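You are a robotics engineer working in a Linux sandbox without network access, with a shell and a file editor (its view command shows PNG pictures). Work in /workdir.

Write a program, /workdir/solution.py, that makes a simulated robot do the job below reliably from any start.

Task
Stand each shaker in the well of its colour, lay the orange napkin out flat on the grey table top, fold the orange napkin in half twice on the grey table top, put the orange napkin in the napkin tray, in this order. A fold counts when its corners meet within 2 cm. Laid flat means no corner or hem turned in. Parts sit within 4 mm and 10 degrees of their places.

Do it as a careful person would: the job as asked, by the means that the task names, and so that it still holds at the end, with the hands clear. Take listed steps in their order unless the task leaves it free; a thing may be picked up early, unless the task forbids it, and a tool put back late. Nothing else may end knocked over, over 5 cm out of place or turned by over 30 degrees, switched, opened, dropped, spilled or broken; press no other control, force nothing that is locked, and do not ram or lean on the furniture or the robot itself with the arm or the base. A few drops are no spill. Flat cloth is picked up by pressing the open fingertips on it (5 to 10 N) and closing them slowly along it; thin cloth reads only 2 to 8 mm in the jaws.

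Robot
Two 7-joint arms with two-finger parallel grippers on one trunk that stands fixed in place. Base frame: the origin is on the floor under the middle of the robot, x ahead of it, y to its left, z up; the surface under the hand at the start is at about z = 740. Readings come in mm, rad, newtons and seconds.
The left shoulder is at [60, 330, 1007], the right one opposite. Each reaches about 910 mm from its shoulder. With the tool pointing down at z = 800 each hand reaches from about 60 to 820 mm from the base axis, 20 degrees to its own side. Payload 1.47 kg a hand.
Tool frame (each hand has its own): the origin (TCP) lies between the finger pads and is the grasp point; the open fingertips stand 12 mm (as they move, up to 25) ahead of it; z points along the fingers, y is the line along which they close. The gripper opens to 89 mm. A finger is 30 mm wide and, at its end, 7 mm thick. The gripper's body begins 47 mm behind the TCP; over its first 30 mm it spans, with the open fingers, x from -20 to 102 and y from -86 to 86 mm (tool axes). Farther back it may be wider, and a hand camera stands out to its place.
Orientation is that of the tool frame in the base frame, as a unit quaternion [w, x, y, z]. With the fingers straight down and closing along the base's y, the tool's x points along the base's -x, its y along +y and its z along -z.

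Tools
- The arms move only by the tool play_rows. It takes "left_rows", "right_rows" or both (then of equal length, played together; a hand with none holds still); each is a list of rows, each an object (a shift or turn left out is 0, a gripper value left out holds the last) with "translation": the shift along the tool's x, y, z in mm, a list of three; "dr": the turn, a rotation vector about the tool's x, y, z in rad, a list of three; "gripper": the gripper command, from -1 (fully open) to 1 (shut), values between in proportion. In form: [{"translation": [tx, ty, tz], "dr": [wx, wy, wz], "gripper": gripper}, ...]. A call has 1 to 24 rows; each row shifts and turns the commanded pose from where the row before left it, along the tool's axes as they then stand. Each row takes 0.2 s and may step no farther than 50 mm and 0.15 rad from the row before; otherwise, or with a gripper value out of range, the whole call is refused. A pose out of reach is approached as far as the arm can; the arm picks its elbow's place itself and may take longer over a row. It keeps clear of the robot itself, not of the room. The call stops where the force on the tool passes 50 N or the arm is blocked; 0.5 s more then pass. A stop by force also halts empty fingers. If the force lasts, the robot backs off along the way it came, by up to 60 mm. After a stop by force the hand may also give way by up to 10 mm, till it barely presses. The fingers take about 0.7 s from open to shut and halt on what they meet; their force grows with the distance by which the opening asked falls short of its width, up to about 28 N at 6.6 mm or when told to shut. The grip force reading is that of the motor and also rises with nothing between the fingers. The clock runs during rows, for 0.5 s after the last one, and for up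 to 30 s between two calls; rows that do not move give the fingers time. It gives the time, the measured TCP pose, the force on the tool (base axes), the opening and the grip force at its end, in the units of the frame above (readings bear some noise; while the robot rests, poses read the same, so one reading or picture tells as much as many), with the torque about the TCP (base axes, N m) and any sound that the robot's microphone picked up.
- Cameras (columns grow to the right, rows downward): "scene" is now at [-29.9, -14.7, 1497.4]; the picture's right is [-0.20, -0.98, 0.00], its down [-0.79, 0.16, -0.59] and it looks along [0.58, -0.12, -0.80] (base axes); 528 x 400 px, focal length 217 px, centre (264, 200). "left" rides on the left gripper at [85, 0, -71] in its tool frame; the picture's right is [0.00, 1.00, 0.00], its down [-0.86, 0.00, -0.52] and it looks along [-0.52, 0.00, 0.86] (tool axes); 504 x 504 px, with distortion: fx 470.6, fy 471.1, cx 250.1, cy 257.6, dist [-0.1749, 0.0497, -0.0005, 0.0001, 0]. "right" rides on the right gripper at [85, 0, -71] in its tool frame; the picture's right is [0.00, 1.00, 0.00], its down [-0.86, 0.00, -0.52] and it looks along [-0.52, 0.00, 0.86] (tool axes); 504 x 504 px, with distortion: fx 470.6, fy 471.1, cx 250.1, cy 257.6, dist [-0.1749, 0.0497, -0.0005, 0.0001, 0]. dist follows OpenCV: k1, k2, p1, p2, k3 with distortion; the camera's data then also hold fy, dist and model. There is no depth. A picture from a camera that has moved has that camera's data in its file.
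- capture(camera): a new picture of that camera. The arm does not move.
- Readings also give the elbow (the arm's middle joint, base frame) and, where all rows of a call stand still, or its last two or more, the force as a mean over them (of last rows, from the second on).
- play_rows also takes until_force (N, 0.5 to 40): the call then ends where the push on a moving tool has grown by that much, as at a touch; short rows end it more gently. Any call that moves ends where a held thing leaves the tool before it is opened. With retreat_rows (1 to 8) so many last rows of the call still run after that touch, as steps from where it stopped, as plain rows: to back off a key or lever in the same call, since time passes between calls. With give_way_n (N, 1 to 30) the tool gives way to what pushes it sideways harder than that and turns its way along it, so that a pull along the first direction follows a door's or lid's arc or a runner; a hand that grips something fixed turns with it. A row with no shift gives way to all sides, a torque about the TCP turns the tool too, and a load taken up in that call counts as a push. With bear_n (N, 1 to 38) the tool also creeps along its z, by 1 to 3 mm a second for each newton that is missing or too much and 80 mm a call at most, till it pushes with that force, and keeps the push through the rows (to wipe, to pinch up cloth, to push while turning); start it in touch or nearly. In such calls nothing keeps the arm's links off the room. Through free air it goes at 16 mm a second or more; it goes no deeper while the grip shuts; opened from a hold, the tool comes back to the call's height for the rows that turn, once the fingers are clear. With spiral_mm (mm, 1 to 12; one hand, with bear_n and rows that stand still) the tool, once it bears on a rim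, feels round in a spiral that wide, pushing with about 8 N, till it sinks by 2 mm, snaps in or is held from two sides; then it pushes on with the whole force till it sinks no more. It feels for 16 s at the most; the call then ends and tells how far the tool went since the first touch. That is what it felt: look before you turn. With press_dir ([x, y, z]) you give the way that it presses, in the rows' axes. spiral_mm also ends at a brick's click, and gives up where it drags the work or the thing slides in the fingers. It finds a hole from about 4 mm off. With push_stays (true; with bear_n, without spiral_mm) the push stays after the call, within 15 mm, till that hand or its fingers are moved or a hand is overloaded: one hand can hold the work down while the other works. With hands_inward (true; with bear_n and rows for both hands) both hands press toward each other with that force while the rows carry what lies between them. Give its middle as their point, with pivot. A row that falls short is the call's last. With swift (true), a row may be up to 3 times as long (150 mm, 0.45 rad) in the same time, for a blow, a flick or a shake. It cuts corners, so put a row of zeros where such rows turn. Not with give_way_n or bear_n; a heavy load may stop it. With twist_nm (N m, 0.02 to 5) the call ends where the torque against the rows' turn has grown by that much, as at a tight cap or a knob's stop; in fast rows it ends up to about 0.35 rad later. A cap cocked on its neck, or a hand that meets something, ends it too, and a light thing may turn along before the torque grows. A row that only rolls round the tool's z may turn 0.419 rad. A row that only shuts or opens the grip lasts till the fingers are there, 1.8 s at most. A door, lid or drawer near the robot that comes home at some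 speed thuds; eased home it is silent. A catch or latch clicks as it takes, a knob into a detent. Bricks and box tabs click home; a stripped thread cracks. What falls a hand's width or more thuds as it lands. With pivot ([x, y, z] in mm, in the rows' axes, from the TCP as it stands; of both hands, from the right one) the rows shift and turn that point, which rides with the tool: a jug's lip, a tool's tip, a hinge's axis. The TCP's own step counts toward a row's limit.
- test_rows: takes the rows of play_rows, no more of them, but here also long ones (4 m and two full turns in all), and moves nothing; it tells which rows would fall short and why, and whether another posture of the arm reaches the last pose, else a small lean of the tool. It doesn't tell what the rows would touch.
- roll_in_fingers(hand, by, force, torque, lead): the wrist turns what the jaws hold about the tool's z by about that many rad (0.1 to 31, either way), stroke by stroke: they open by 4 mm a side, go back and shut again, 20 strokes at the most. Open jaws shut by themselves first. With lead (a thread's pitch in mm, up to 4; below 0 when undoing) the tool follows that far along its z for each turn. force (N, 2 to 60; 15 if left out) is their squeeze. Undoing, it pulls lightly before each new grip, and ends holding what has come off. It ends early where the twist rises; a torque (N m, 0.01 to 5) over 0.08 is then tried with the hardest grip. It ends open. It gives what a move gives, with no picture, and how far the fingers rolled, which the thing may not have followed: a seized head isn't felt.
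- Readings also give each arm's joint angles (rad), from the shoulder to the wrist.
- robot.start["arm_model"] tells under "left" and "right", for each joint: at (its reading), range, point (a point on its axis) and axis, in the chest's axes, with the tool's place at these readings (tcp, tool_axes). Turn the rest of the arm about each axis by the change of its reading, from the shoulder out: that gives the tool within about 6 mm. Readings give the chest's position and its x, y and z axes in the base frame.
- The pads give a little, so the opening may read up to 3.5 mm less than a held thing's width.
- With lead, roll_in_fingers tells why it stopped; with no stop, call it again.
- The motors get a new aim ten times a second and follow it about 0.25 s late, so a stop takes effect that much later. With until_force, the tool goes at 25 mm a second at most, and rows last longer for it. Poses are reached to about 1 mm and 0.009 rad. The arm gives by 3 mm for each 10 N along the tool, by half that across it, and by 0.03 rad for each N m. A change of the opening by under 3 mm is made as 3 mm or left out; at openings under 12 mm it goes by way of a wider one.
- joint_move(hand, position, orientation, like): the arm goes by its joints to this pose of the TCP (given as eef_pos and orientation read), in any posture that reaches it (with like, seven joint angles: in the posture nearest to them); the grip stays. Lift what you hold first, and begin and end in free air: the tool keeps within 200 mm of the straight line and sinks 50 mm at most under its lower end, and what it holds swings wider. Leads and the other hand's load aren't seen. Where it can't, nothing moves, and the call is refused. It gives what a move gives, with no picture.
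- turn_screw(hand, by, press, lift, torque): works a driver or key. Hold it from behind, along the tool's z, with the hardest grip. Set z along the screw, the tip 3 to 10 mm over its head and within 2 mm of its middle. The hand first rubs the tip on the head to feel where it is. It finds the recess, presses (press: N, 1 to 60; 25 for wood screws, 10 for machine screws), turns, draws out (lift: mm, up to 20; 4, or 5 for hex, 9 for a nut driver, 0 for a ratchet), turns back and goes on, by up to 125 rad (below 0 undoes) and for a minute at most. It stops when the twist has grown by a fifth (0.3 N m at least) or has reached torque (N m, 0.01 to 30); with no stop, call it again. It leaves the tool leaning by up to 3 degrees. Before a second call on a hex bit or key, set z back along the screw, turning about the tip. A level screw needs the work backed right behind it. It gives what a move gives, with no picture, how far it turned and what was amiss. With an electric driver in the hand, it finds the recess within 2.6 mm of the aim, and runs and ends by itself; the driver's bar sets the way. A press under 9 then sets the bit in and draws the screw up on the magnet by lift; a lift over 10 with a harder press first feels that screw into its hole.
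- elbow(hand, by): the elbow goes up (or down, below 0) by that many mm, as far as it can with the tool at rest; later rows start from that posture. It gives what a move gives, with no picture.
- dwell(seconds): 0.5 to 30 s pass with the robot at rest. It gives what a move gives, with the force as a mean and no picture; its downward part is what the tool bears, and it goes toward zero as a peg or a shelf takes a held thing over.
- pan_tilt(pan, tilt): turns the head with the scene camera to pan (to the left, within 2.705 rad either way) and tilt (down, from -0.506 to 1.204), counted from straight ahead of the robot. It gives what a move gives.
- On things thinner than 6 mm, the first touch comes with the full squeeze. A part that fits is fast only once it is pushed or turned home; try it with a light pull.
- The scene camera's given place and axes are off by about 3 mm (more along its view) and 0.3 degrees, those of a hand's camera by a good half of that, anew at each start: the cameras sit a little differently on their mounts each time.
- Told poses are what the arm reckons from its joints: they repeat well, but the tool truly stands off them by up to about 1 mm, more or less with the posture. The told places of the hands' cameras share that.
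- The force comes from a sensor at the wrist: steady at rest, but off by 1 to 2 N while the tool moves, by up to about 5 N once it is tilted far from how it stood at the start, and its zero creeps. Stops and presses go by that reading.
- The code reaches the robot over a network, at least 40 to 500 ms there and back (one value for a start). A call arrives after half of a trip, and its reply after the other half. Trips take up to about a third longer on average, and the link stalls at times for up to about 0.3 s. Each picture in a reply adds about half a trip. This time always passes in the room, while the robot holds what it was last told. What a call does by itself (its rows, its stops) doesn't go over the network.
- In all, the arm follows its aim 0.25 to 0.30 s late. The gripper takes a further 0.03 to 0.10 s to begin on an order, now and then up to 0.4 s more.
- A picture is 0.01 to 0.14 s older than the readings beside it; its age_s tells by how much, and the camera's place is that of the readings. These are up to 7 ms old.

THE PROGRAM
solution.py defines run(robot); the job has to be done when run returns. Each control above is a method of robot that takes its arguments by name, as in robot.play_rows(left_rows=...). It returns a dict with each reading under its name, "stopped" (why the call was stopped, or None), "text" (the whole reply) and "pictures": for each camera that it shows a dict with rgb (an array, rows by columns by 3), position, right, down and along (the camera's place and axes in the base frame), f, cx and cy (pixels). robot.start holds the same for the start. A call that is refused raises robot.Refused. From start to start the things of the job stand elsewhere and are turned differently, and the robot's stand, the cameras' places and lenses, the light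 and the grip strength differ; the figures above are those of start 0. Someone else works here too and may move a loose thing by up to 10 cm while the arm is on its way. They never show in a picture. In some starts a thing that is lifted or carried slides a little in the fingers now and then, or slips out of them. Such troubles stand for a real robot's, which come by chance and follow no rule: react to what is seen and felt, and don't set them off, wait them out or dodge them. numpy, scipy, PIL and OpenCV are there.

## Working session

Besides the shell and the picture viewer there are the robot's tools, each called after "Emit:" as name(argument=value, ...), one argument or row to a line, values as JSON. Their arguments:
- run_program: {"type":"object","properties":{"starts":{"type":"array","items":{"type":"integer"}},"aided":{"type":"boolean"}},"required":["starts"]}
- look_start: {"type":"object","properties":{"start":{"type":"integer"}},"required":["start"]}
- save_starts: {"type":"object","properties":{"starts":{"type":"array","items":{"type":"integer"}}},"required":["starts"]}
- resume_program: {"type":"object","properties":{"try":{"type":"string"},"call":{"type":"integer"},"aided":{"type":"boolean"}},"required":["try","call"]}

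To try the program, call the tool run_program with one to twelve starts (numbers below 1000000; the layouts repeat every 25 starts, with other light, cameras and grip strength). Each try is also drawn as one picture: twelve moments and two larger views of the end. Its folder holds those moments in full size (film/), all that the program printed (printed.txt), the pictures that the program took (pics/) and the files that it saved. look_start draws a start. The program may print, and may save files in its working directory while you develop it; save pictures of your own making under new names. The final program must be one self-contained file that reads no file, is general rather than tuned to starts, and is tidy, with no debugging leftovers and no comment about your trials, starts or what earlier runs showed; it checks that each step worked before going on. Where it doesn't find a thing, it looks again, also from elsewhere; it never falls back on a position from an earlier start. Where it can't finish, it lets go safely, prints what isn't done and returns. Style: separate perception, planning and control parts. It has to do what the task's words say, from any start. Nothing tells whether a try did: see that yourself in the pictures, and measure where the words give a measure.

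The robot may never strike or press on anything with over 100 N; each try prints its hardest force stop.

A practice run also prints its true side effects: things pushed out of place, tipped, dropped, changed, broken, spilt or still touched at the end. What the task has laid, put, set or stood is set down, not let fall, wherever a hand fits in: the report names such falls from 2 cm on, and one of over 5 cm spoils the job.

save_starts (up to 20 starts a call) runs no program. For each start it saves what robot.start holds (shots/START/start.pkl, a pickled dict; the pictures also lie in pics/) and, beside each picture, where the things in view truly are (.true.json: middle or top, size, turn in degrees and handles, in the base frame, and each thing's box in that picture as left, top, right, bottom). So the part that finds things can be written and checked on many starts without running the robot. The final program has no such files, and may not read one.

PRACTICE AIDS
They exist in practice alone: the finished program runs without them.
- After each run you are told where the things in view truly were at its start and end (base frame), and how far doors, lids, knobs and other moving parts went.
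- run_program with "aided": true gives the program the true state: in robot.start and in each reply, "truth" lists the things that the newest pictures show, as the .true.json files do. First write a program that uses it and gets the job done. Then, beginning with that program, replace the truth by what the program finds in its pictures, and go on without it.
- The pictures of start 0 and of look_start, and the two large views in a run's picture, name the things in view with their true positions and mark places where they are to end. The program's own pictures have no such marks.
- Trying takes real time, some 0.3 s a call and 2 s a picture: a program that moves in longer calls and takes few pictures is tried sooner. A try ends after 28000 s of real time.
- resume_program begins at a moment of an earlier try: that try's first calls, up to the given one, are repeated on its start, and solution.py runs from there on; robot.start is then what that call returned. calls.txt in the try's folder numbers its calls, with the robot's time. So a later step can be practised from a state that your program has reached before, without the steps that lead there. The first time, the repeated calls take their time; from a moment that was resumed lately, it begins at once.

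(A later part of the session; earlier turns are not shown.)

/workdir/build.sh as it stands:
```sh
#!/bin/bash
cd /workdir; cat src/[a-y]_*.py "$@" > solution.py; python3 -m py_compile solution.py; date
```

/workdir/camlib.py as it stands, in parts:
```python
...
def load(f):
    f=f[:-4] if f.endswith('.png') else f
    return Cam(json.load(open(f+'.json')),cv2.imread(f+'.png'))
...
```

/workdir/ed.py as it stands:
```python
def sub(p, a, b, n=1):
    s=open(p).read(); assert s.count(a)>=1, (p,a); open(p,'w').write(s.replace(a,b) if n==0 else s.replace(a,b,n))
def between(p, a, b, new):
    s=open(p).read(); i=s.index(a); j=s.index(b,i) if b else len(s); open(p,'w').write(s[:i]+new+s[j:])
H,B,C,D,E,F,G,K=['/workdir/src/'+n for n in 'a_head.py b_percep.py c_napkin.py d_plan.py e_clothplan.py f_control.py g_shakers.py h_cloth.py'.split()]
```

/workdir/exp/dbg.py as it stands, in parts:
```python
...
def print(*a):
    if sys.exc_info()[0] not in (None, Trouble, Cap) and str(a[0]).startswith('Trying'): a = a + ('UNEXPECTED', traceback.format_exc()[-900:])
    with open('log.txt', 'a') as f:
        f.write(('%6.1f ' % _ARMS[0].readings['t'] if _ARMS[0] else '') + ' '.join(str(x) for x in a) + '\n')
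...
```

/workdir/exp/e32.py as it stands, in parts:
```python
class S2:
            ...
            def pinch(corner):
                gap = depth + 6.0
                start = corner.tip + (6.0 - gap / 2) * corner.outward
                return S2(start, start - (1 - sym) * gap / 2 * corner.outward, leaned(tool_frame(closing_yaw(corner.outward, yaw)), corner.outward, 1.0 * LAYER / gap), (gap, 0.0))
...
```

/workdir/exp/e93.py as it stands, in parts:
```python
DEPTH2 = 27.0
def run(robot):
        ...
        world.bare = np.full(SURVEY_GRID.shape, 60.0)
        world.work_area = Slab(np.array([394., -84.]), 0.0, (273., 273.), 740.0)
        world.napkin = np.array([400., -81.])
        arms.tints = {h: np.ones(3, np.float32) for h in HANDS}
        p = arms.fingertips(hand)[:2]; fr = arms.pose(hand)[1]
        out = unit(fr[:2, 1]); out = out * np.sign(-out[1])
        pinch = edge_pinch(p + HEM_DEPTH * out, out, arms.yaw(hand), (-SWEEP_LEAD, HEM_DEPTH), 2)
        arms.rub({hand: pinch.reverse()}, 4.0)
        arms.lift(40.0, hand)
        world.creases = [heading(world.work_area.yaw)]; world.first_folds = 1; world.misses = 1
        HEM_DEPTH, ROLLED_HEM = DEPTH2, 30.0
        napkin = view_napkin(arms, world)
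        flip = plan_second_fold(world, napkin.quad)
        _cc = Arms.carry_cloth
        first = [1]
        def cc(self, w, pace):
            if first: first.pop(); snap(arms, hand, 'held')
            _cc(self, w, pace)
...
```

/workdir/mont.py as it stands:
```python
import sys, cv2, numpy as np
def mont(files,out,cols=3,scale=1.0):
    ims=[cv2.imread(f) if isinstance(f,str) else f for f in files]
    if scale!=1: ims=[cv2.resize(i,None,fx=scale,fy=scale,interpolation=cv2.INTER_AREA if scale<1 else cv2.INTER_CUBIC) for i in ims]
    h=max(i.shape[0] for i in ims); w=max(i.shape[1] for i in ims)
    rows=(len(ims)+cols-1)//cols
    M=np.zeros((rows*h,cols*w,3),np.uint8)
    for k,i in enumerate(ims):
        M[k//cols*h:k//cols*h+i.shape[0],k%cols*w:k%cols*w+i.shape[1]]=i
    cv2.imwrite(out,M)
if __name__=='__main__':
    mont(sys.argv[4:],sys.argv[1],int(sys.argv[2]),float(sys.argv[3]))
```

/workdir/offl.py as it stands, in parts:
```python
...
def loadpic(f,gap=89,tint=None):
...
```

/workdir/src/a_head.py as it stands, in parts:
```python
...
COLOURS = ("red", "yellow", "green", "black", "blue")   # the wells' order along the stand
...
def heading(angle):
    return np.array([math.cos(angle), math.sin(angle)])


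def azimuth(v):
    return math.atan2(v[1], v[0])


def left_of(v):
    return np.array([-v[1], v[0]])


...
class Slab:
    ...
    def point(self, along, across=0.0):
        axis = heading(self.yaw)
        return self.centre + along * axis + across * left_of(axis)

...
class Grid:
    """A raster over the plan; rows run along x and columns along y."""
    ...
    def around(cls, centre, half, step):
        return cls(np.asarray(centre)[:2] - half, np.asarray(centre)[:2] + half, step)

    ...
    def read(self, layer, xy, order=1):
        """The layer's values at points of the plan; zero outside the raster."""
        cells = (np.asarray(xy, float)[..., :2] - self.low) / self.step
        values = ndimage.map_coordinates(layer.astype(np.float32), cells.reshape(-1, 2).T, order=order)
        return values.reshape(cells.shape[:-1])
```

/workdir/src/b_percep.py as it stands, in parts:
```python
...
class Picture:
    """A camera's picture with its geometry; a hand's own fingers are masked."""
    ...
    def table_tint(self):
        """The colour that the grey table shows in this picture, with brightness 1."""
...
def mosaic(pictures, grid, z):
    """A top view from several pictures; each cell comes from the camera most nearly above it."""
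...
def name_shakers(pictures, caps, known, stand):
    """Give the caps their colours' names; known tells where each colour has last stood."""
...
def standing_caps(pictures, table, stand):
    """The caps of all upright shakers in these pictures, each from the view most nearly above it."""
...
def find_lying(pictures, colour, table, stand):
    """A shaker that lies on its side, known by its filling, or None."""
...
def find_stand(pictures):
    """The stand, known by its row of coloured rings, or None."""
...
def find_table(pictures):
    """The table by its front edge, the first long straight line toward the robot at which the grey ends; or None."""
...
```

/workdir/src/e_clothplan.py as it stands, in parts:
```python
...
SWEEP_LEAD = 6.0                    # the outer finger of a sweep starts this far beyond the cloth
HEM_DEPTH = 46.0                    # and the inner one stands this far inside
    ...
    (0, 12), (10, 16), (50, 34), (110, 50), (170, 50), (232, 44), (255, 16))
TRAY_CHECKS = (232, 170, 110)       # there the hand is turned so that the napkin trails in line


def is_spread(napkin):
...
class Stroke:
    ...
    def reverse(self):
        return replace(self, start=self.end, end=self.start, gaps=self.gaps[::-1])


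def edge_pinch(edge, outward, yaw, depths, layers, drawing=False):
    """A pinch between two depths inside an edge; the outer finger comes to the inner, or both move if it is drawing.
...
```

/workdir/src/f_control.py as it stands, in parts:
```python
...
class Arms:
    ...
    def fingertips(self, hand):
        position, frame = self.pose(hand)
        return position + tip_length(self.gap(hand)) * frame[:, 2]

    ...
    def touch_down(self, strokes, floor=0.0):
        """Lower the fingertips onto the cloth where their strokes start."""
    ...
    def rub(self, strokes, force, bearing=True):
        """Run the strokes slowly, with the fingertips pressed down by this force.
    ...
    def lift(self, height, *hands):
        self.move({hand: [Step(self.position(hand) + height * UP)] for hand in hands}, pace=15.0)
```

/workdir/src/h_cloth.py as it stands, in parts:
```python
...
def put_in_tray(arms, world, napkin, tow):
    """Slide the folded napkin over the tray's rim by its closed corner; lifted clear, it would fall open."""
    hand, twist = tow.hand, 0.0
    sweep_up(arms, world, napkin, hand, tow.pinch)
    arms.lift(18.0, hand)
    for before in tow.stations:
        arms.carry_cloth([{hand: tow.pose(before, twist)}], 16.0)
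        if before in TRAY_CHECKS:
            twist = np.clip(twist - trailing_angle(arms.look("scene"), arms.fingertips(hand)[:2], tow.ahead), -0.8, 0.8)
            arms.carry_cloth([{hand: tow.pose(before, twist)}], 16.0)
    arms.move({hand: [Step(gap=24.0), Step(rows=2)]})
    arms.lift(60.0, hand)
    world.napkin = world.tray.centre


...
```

Emit:
resume_program(
  try="071_start45",
  call=169,
  aided=true,
)

```text
start 45: the program ran to its end; ended at 337 s after 24 calls; force stops 0; side effects: none; picture: runs/084_start45/film.png
truly, at the start (base frame, mm): cruet stand middle [695.0, -110.0, 751.0], turned -88.0 degrees; paprika shaker middle [574.0, -117.0, 772.0], turned -105.0 degrees; garlic shaker middle [572.0, -193.0, 772.0], turned -164.0 degrees; parsley shaker middle [476.0, -32.0, 772.0], turned -50.0 degrees; pepper shaker middle [838.0, -66.0, 772.0], turned 27.0 degrees; sea salt shaker middle [415.0, -137.0, 772.0], turned -69.0 degrees; orange napkin middle [366.0, -341.0, 753.0], its own corners [[312.0, -240.0, 741.0], [284.0, -396.0, 743.0], [419.0, -432.0, 748.0], [405.0, -233.0, 741.0]], 42% lying open; grey table top top [580.0, 175.0, 740.0], turned 90.0 degrees; napkin tray top [590.0, -370.0, 745.0], turned -90.0 degrees; teal t-shirt middle [491.0, 310.0, 742.0], its own corners (two of the hem, then the upper outer ends) [[259.0, 144.0, 742.0], [259.0, 477.0, 742.0], [606.0, 563.0, 743.0], [606.0, 58.0, 743.0]], the middle of its top edge [694.0, 310.0, 742.0], 100% lying open; napkin tray middle [590.0, -370.0, 752.0], turned -90.0 degrees
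truly, at the end (base frame, mm): orange napkin middle [392.0, 10.0, 748.0], its own corners [[328.0, 57.0, 747.0], [340.0, 86.0, 741.0], [340.0, 87.0, 753.0], [328.0, 51.0, 744.0]], 27% lying open; grey table top top [580.0, 175.0, 740.0], turned 90.0 degrees; teal t-shirt middle [491.0, 310.0, 742.0], its own corners (two of the hem, then the upper outer ends) [[259.0, 144.0, 742.0], [259.0, 477.0, 742.0], [606.0, 563.0, 743.0], [606.0, 58.0, 743.0]], the middle of its top edge [694.0, 310.0, 742.0], 100% lying open
```

```bash
cd /workdir; d=$(ls -d runs/* | tail -1); cut -c1-260 $d/log.txt; python3 mont.py m0.png 6 0.6 $(ls $d/pics/*.png | grep -v scene | grep -v "/000")
```

```text
 297.5    rub ('r', (0.0, 52.0), array([ 396.6, -201.4,  763.3]), 51.6, array([0.1, 0.4, 3.8]))
 309.5    n0309.png area 0.494  len [268.5 134.8 269.5 135.6] gaps [1.5 2.7 3.7 0.9] dents [1.2 1.9 1.7 0.8] rum 344 mid [399.6 -78.7] [([462, -220], 0.06), ([467, 55], 0.07), ([333, 58], 0.06), ([341, -218], 0.52)]
 309.5    TRUTH  [[331, 56, 751], [333, -213, 754], [337, -221, 741], [332, 51, 748]] 0.5 762.0 sides [269, 16, 272, 6] diag 277 264
 309.5 > flip_over call 7 []
 319.2    rub ('r', (33.0, 0.0), array([ 401.8, -187.2,  765.9]), 2.7, array([ 0.5, -1.2,  7.9]))
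 319.2 held gap 2.7
 319.2    TRUTH held [[328, 49, 751], [396, -189, 785], [357, -206, 769], [329, 44, 748]] 0.45 785.0 sides [250, 45, 252, 6] diag 257 245
 323.6    carry ('r', array([-1.4, -0.1, -5. ]), 2.4)
 324.4    n0324c.png area 0.177 cut len [102.9 138.1 110.  143.3] gaps [4.5 0.3 0.9 5.4] dents [51.9 43.8  0.6  5.1] rum 608 mid [392.  -10.3] [([466, 42], 0.11), ([305, -56], 0.35)]
 324.4 = corner_shift [ -1.  -12.3]
 326.7    carry ('r', array([-0.2,  0.8,  0.3]), 2.4)
 336.8    n0336.png area 0.260  len [142.  139.9 149.4 123.6] gaps [4.9 2.7 2.3 3.9] dents [2.8 1.5 2.4 3.8] rum 1443 mid [394.   13.7] [([323, -56], 0.11), ([460, -62], 0.13), ([459, 84], 0.21), ([341, 89], 0.16)]
 336.8    TRUTH  [[328, 57, 747], [340, 86, 741], [340, 87, 753], [328, 51, 744]] 0.27 769.0 sides [32, 12, 39, 7] diag 33 37
```

View /workdir/m0.png

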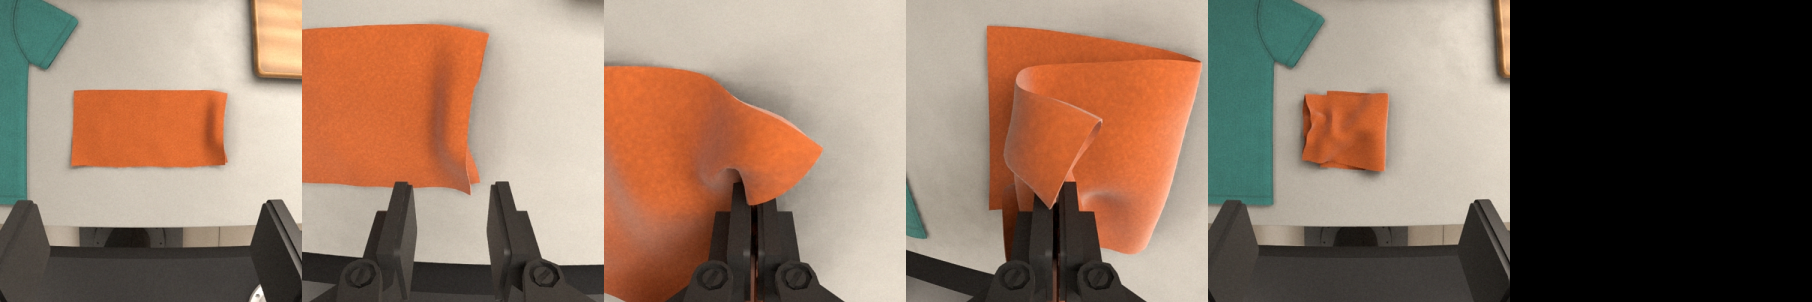

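```bash
cd /workdir && python3 - <<'E'
s=open('exp/e93.py').read()
a=s.index("        arms.lift(40.0, hand)"); b=s.index("        world.creases")
s=s[:a]+'''        arms.lift(28.0, hand)
        sh = edge_pinch(p + HEM_DEPTH * out, out, pinch.yaw, (-SWEEP_LEAD, 27.0), 2)
        arms.touch_down({hand: sh}); arms.rub({hand: sh}, 9.0); arms.rub({hand: sh.reverse()}, 4.0)
        arms.lift(40.0, hand)
'''+s[b:]
s=s.replace("DEPTH2 = 27.0","DEPTH2 = 46.0")
open('exp/e94.py','w').write(s)
E
./build.sh exp/dbg.py exp/e94.py
```

```text
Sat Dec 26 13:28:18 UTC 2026
```

Emit:
resume_program(
  try="071_start45",
  call=169,
  aided=true,
)

```text
start 45: the program ran to its end; ended at 346 s after 29 calls; force stops 0; side effects: none; picture: runs/085_start45/film.png
truly, at the start (base frame, mm): cruet stand middle [695.0, -110.0, 751.0], turned -88.0 degrees; paprika shaker middle [574.0, -117.0, 772.0], turned -105.0 degrees; garlic shaker middle [572.0, -193.0, 772.0], turned -164.0 degrees; parsley shaker middle [476.0, -32.0, 772.0], turned -50.0 degrees; pepper shaker middle [838.0, -66.0, 772.0], turned 27.0 degrees; sea salt shaker middle [415.0, -137.0, 772.0], turned -69.0 degrees; orange napkin middle [366.0, -341.0, 753.0], its own corners [[312.0, -240.0, 741.0], [284.0, -396.0, 743.0], [419.0, -432.0, 748.0], [405.0, -233.0, 741.0]], 42% lying open; grey table top top [580.0, 175.0, 740.0], turned 90.0 degrees; napkin tray top [590.0, -370.0, 745.0], turned -90.0 degrees; teal t-shirt middle [491.0, 310.0, 742.0], its own corners (two of the hem, then the upper outer ends) [[259.0, 144.0, 742.0], [259.0, 477.0, 742.0], [606.0, 563.0, 743.0], [606.0, 58.0, 743.0]], the middle of its top edge [694.0, 310.0, 742.0], 100% lying open; napkin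 tray middle [590.0, -370.0, 752.0], turned -90.0 degrees
truly, at the end (base frame, mm): orange napkin middle [389.0, -17.0, 745.0], its own corners [[332.0, 63.0, 750.0], [344.0, 65.0, 748.0], [338.0, -87.0, 748.0], [332.0, 58.0, 747.0]], 30% lying open; grey table top top [580.0, 175.0, 740.0], turned 90.0 degrees; teal t-shirt middle [491.0, 310.0, 742.0], its own corners (two of the hem, then the upper outer ends) [[259.0, 144.0, 742.0], [259.0, 477.0, 742.0], [606.0, 563.0, 743.0], [606.0, 58.0, 743.0]], the middle of its top edge [694.0, 310.0, 742.0], 100% lying open
```

```bash
cd /workdir; d=$(ls -d runs/* | tail -1); cut -c1-260 $d/log.txt; python3 mont.py m0.png 6 0.6 $(ls $d/pics/*.png | grep -v scene | grep -v "/000")
```

```text
 297.5    rub ('r', (0.0, 52.0), array([ 396.6, -201.4,  763.3]), 51.6, array([0.1, 0.4, 3.8]))
 304.6    rub ('r', (33.0, 0.0), array([ 399. , -194.1,  766.5]), 4.1, array([ 0. , -1.3,  9.6]))
 308.0    rub ('r', (0.0, 33.0), array([ 398.4, -210.5,  766.2]), 33.2, array([0. , 0. , 3.5]))
 319.6    n0319.png area 0.486  len [274.7 132.7 259.7 138.2] gaps [2.1 7.  4.4 2.5] dents [2.  5.9 7.6 0.9] rum 14 mid [397.5 -78.5] [([455, -214], 0.1), ([466, 53], 0.13), ([333, 59], 0.07), ([335, -214], 0.57)]
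 319.6    TRUTH  [[331, 57, 751], [332, -215, 746], [340, -220, 741], [332, 52, 748]] 0.5 754.0 sides [272, 11, 272, 6] diag 277 267
 319.6 > flip_over call 12 []
 330.1    rub ('r', (52.0, 0.0), array([ 398.9, -166.7,  766.2]), 13.2, array([-0.5, -1.2,  7.9]))
 330.1 held gap 13.2
 330.1    TRUTH held [[331, 59, 751], [347, -177, 782], [356, -197, 756], [332, 54, 748]] 0.46 782.0 sides [239, 34, 252, 6] diag 257 234
 333.8    carry ('r', array([-3.3, -0.3, -5.5]), 13.2)
 334.6    n0334c.png area 0.199 cut len [177.8 151.1 369.2 533.8] gaps [  4.3  27.8   3.9 370.5] dents [118.6 122.4  75.    0. ] rum 1075 mid [520.5  10. ] [([467, 57], 0.12), ([327, 66], 0.31)]
 334.6 = corner_shift [-3.2  6.4]
 336.8    carry ('r', array([ 0.4, -1.1, -0.4]), 12.7)
 346.2    n0346.png area 0.285  len [170.7 148.2 134.5 131.9] gaps [ 0.2 10.   1.8  2.4] dents [ 2.1 11.3  1.2  0.8] rum 2832 mid [397.3 -15.3] [([329, -106], 0.24), ([465, -75], 0.25), ([467, 59], 0.12), ([333, 63], 0.31), ([310, -60], 0.5)]
 346.2    TRUTH  [[332, 63, 750], [344, 65, 748], [338, -87, 748], [332, 58, 747]] 0.3 771.0 sides [12, 152, 145, 6] diag 150 14
```

View /workdir/m0.png

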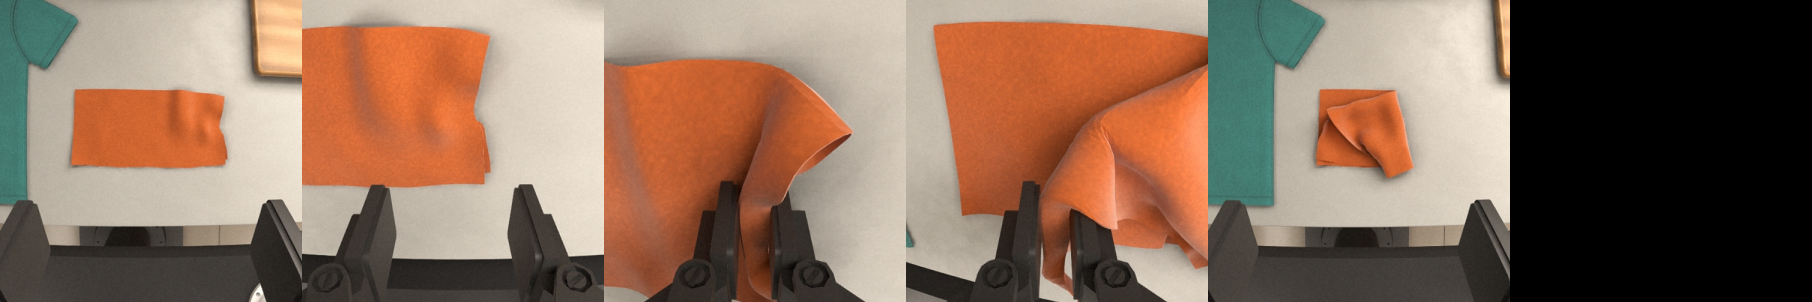

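```bash
cd /workdir && sed -i 's/^DEPTH2 = 27.0/DEPTH2 = 58.0/' exp/e93.py && ./build.sh exp/dbg.py exp/e93.py
```

```text
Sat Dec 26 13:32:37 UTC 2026
```

Emit:
resume_program(
  try="071_start45",
  call=169,
  aided=true,
)

```text
start 45: the program ran to its end; ended at 337 s after 24 calls; force stops 0; side effects: none; picture: runs/086_start45/film.png
truly, at the start (base frame, mm): cruet stand middle [695.0, -110.0, 751.0], turned -88.0 degrees; paprika shaker middle [574.0, -117.0, 772.0], turned -105.0 degrees; garlic shaker middle [572.0, -193.0, 772.0], turned -164.0 degrees; parsley shaker middle [476.0, -32.0, 772.0], turned -50.0 degrees; pepper shaker middle [838.0, -66.0, 772.0], turned 27.0 degrees; sea salt shaker middle [415.0, -137.0, 772.0], turned -69.0 degrees; orange napkin middle [366.0, -341.0, 753.0], its own corners [[312.0, -240.0, 741.0], [284.0, -396.0, 743.0], [419.0, -432.0, 748.0], [405.0, -233.0, 741.0]], 42% lying open; grey table top top [580.0, 175.0, 740.0], turned 90.0 degrees; napkin tray top [590.0, -370.0, 745.0], turned -90.0 degrees; teal t-shirt middle [491.0, 310.0, 742.0], its own corners (two of the hem, then the upper outer ends) [[259.0, 144.0, 742.0], [259.0, 477.0, 742.0], [606.0, 563.0, 743.0], [606.0, 58.0, 743.0]], the middle of its top edge [694.0, 310.0, 742.0], 100% lying open; napkin tray middle [590.0, -370.0, 752.0], turned -90.0 degrees
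truly, at the end (base frame, mm): orange napkin middle [390.0, -9.0, 747.0], its own corners [[328.0, 55.0, 749.0], [375.0, 81.0, 741.0], [330.0, -19.0, 746.0], [328.0, 49.0, 746.0]], 25% lying open; grey table top top [580.0, 175.0, 740.0], turned 90.0 degrees; teal t-shirt middle [491.0, 310.0, 742.0], its own corners (two of the hem, then the upper outer ends) [[259.0, 144.0, 742.0], [259.0, 477.0, 742.0], [606.0, 563.0, 743.0], [606.0, 58.0, 743.0]], the middle of its top edge [694.0, 310.0, 742.0], 100% lying open
```

```bash
cd /workdir; d=$(ls -d runs/* | tail -1); cut -c1-260 $d/log.txt; python3 mont.py m0.png 6 0.6 $(ls $d/pics/*.png | grep -v scene | grep -v "/000")
```

```text
 297.5    rub ('r', (0.0, 52.0), array([ 396.7, -201.5,  763.2]), 52.4, array([0. , 0.4, 3.6]))
 309.6    n0309.png area 0.493  len [268.2 134.4 269.4 136. ] gaps [1.2 3.  3.4 1. ] dents [1.2 1.9 1.7 1.1] rum 385 mid [399.9 -78.9] [([463, -220], 0.06), ([467, 55], 0.07), ([333, 58], 0.09), ([337, -215], 0.53)]
 309.6    TRUTH  [[331, 56, 751], [334, -214, 754], [338, -221, 741], [332, 51, 748]] 0.5 762.0 sides [270, 15, 272, 6] diag 277 265
 309.6 > flip_over call 7 []
 320.3    rub ('r', (64.0, 0.0), array([ 402.6, -155.1,  766.2]), 2.7, array([-0.3, -2.2,  8.4]))
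 320.3 held gap 2.7
 320.3    TRUTH held [[327, 47, 751], [357, -182, 780], [345, -180, 741], [328, 41, 748]] 0.38 780.0 sides [233, 41, 222, 7] diag 228 227
 324.1    carry ('r', array([-1.1,  0.1, -5.1]), 2.7)
 324.9    n0324c.png area 0.151 cut len [225.8  18.5 105.4 175.4] gaps [33.5 20.3  3.2  0.3] dents [107.9   0.   75.1 105.7] rum 1793 mid [422.5  -9.5] [([464, 41], 0.13), ([322, 56], 0.43)]
 324.9 = corner_shift [-6.6 -6.8]
 326.9    carry ('r', array([-0.3, -0.6,  0.3]), 2.7)
 336.7    n0336.png area 0.231  len [148.9 138.3 105.6 139. ] gaps [28.6  6.9  3.6  1.1] dents [18.4  1.3  0.7  5.9] rum 4539 mid [393.5  -6.5] [([457, -74], 0.19), ([464, 45], 0.12), ([376, 80], 0.23), ([330, 55], 0.39)]
 336.7    TRUTH  [[328, 55, 749], [375, 81, 741], [330, -19, 746], [328, 49, 746]] 0.25 786.0 sides [54, 110, 68, 7] diag 74 57
```

View /workdir/m0.png

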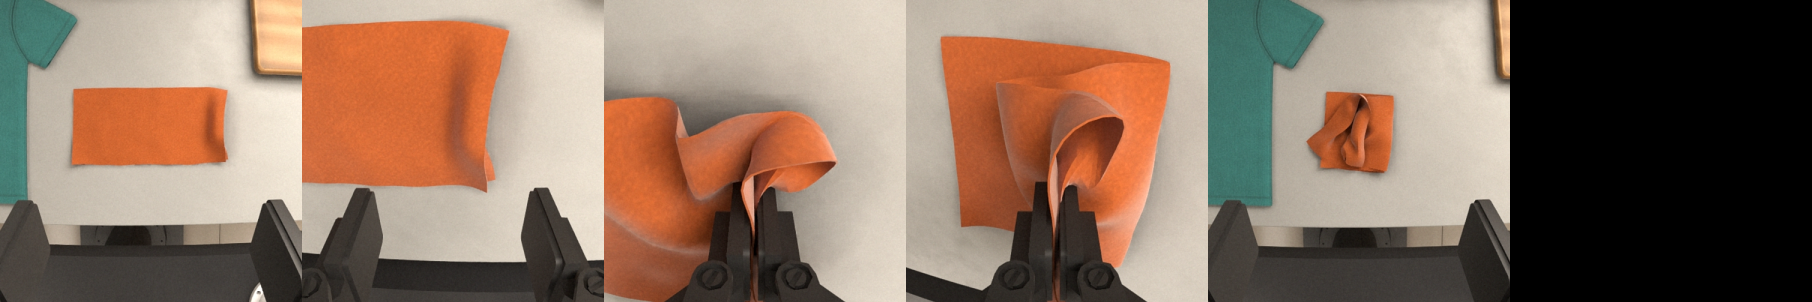

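```bash
cd /workdir && cp src_bak15/h_cloth.py src_bak15/e_clothplan.py src/ && cat > t85.py <<'E'
import cv2,numpy as np,glob,sys,json
ims=[]
for run in sorted(glob.glob(f'runs/{sys.argv[1]}_*')):
    fs=sorted(glob.glob(f'{run}/pics/*.png'),key=lambda f:int(f.split('/')[-1].split('_')[0]))
    last=None
    for f in fs:
        if 'scene' in f: continue
        d=json.load(open(f[:-4]+'.json'))
        if d['along'][2]<-0.99 and abs(d['position'][2]-1240)<8 and d['right'][1]<-0.98: last=f
    if last is None: continue
    im=cv2.resize(cv2.imread(last)[90:330,132:372],(400,400),interpolation=cv2.INTER_CUBIC)
    cv2.putText(im,run[5:],(2,14),0,0.55,(255,0,0),1); ims.append(im)
while len(ims)%4: ims.append(ims[0]*0)
cv2.imwrite('m0.png',np.vstack([np.hstack(ims[i:i+4]) for i in range(0,len(ims),4)]))
E
python3 t85.py 082; diff -r src src_bak15
```

```text
diff -r src/g_shakers.py src_bak15/g_shakers.py
160,161c160
<     above = look_down(arms, world.lying[colour].centre + world.chance.uniform(-25.0, 25.0, 2), 300.0)
<     shaker = find_lying([above], colour, world.table, world.stand)
---
>     shaker = find_lying([look_down(arms, world.lying[colour].centre, 300.0)], colour, world.table, world.stand)
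```

View /workdir/m0.png

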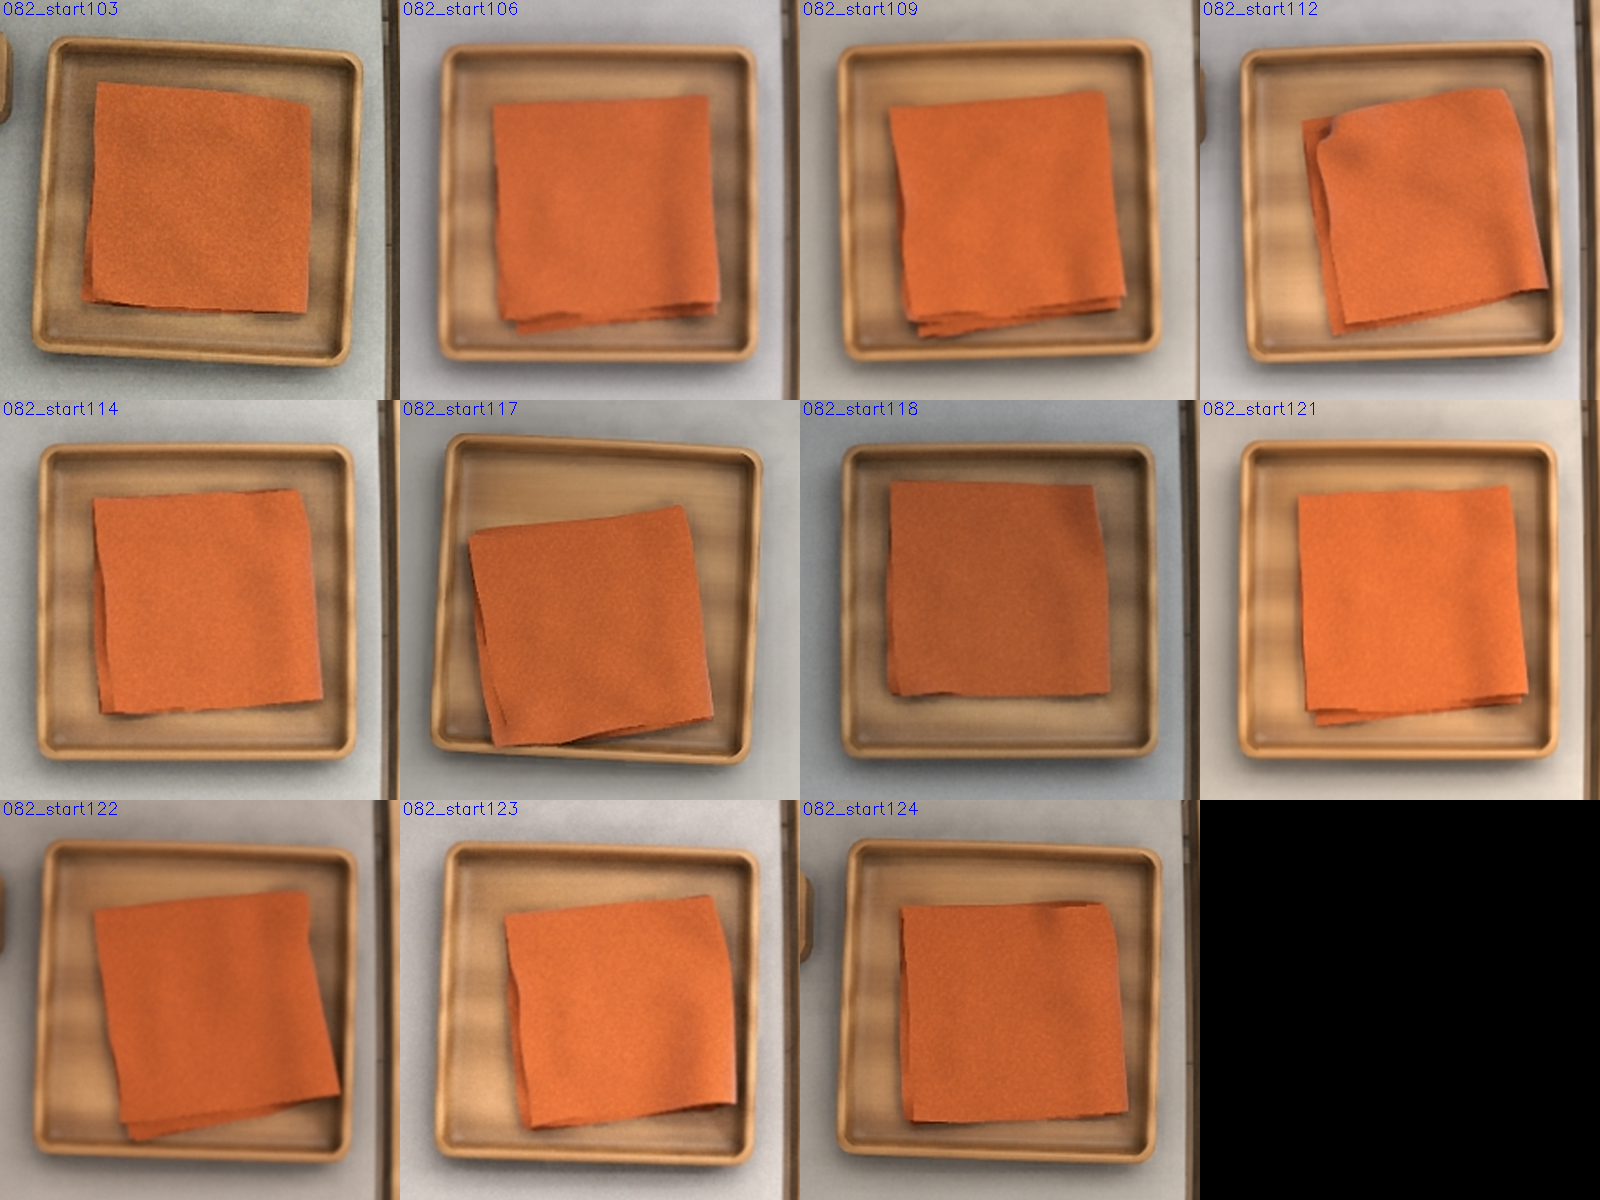

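```bash
cd /workdir && python3 - <<'E'
from ed import *
sub(E,'''TRAY_CHECKS = (232, 170, 110)       # there the hand is turned so that the napkin trails in line
''','''TRAY_CHECKS = (232, 170, 110)       # there the hand is turned so that the napkin trails in line
TRAY_DRIFT = 0.07                   # over the rim, the napkin swings so far toward the side of its second crease
''')
sub(K,'''    hand, twist = tow.hand, 0.0
''','''    hand, twist = tow.hand, 0.0
    aim = heading(azimuth(tow.ahead) + TRAY_DRIFT * np.sign(world.creases[1] @ left_of(tow.ahead)))
''')
sub(K,'''arms.fingertips(hand)[:2], tow.ahead), -0.8, 0.8)''','''arms.fingertips(hand)[:2], aim), -0.8, 0.8)''')
E
./build.sh; cat offl.py; cat > t86.py <<'E'
from offl import *
import time
ims=[]
for run,col,lo in (('082_start100','black',40),('082_start124',None,100),('076_start34',None,60),('074_start43',None,60)):
    fs=sorted(glob.glob(f'runs/{run}/pics/*.png'),key=lambda f:int(f.split('/')[-1].split('_')[0]))
    tints={}
    for cam in ('left','right'):
        sp=[x for x in fs if cam in x and not os.path.basename(x).startswith('000')][0]
        d=json.load(open(sp[:-4]+'.json')); d['rgb']=cv2.imread(sp)[...,::-1]; tints[cam]=Picture(d).table_tint()
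    sets=[];cur=[]
    for f in fs:
        n=int(f.split('/')[-1].split('_')[0]); d=json.load(open(f[:-4]+'.json'))
        if 'scene' in f:
            if len(cur)==8 and n>lo: sets.append(cur)
            cur=[]
        elif d['position'][2]>1255: cur.append(f)
    for cur in sets[:3]:
        ps=[loadpic(f[:-4],tint=tints[f.split('_')[-1][:-4]]) for f in cur]
        table=find_table(ps); stand=find_stand(ps)
        caps=standing_caps(ps,table,stand); st=name_shakers(ps,caps,{},stand)
        for c in COLOURS:
            if c in st: continue
            t=time.time(); s=find_lying(ps,c,table,stand); print(run,cur[0][-14:],c,s and (s.centre,round(math.degrees(s.yaw))),'%.1fs'%(time.time()-t))
            if s:
                g=Grid.around(s.centre,70,0.6)
                im=(np.clip(mosaic(ps,g,s.top-18)[0],0,1)*255).astype(np.uint8)[::-1,::-1,::-1].copy()
                px=lambda q:(int((g.shape[1]-1-(q[1]-g.low[1])/g.step)),int((g.shape[0]-1-(q[0]-g.low[0])/g.step)))
                cv2.polylines(im,[np.array([px(s.point(a*32,b*18)) for a,b in ((1,1),(1,-1),(-1,-1),(-1,1))])],True,(0,255,255),1)
                cv2.circle(im,px(s.point(32)),3,(0,0,255),-1); ims.append(im)
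while len(ims)%7: ims.append(ims[0]*0)
cv2.imwrite('m0.png',np.vstack([np.hstack(ims[i:i+7]) for i in range(0,len(ims),7)]))
E
python3 t86.py
```

```text
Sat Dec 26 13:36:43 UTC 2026
import json, glob, cv2, numpy as np, os, time
for _f in sorted(glob.glob('/workdir/src/[a-y]_*.py')): exec(compile(open(_f).read(), _f, 'exec'))
np.set_printoptions(suppress=True, precision=1, linewidth=250, legacy='1.25')
def loadpic(f,gap=89,tint=None):
    f=f[:-4] if f.endswith('.png') else f
    d=json.load(open(f+'.json')); d['rgb']=cv2.imread(f+'.png')[...,::-1]
    tool=None
    if 'scene' not in f:
        C=np.array([[0,1,0],[-0.856,0,-0.517],[-0.517,0,0.856]]); A=np.array([d['right'],d['down'],d['along']])
        R=A.T@C; tool=(np.array(d['position'])-R@CAMERA_IN_TOOL,R)
    p=Picture(d,tool,gap)
    p.rgb/= (p.table_tint() if tint is None else tint).astype(np.float32)
    return p
def truth(s):
    T={}
    for c in ('scene','left','right'):
        for th in json.load(open(f'/workdir/shots/{s%25}/pics/000_{c}.true.json'))['things']:
            T[th['name']+('_top' if 'top' in th else '')]=th
    return T
NAMES=dict(zip(COLOURS,['paprika shaker','garlic shaker','parsley shaker','pepper shaker','sea salt shaker']))
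def save(f,im):
    im=np.asarray(im)
    if im.dtype!=np.uint8: im=(np.clip(im,0,1)*255).astype(np.uint8)
    if im.ndim==3: im=im[...,::-1]
    cv2.imwrite(f,im[::-1,::-1])
def draw_napkin(n, label=''):
    im=(np.clip(n.colours,0,1)*255).astype(np.uint8)[::-1,::-1,::-1].copy()
    def px(p):
        c=(np.array(p[:2])-n.grid.low)/n.grid.step
        return int(round((n.grid.shape[1]-1-c[1]))),int(round((n.grid.shape[0]-1-c[0])))
    for p in n.outline[::4]: cv2.circle(im,px(p),0,(255,255,0),-1)
    for c in n.corners:
        cv2.line(im,px(c.tip+4*c.outward),px(c.tip+15*c.outward),(0,255,0) if c.quality>.4 else (0,0,255),1)
        cv2.putText(im,'%d'%(c.quality*100),px(c.tip+22*c.outward+[0,8]),0,0.4,(0,0,0),1)
    r0, c0 = np.array(px(n.outline.max(0) + 45))[::-1].clip(0); r1, c1 = np.array(px(n.outline.min(0) - 45))[::-1]
    im = im[r0:r1, c0:c1].copy()
    cv2.putText(im, label, (2, 12), 0, 0.45, (255, 0, 0), 1)
    return im
def survey_pics(run):
    fs=sorted(glob.glob(f'/workdir/runs/{run}/pics/*_left.png')+glob.glob(f'/workdir/runs/{run}/pics/*_right.png'))
    fs=[f for f in fs if not os.path.basename(f).startswith('000')]
    return [loadpic(f) for f in fs[:4]]
082_start100 s/058_left.png black (array([ 693.9, -120.1]), 64) 4.2s
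082_start100 s/092_left.png black (array([ 695.2, -121.3]), 64) 4.4s
082_start100 s/126_left.png black (array([ 694.4, -120.7]), 64) 4.3s
082_start124 s/116_left.png blue (array([508.9,  -1.3]), 318) 5.1s
076_start34 s/077_left.png green (array([647.4, -99.5]), 246) 4.1s
076_start34 s/121_left.png yellow (array([476.9, -28. ]), 138) 4.1s
076_start34 s/121_left.png green (array([429.4, -43. ]), 30) 4.2s
076_start34 s/158_left.png yellow (array([497.3,  -3. ]), 140) 4.4s
076_start34 s/158_left.png green (array([419.8, -50. ]), 170) 4.2s
074_start43 s/070_left.png blue (array([843.7, 266.9]), 156) 4.3s
074_start43 s/101_left.png blue (array([496.4,  32.2]), 148) 4.3s
074_start43 s/154_left.png blue (array([708.3,  75.7]), 22) 4.1s
```

View /workdir/m0.png

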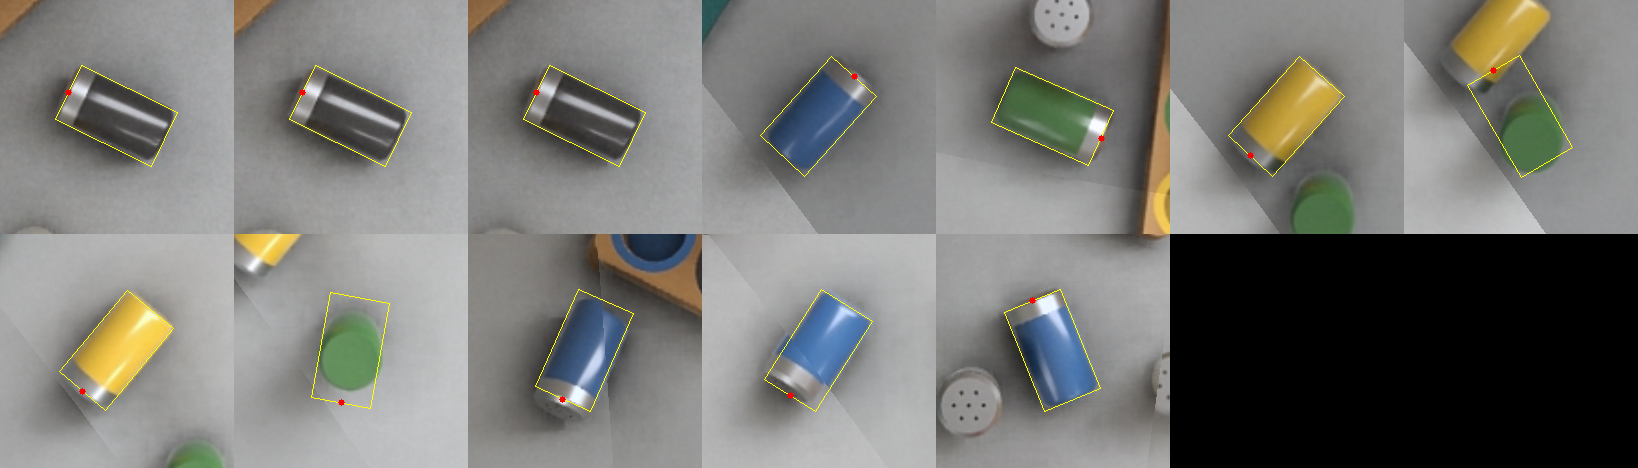

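```bash
cd /workdir && ./build.sh && awk 'length>120' solution.py | wc -l; python3 -m pyflakes solution.py 2>&1 | head; grep -n "open(\|dsave\|truth" solution.py
```

```text
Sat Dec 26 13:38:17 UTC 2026
0
python3.13: No module named pyflakes
```

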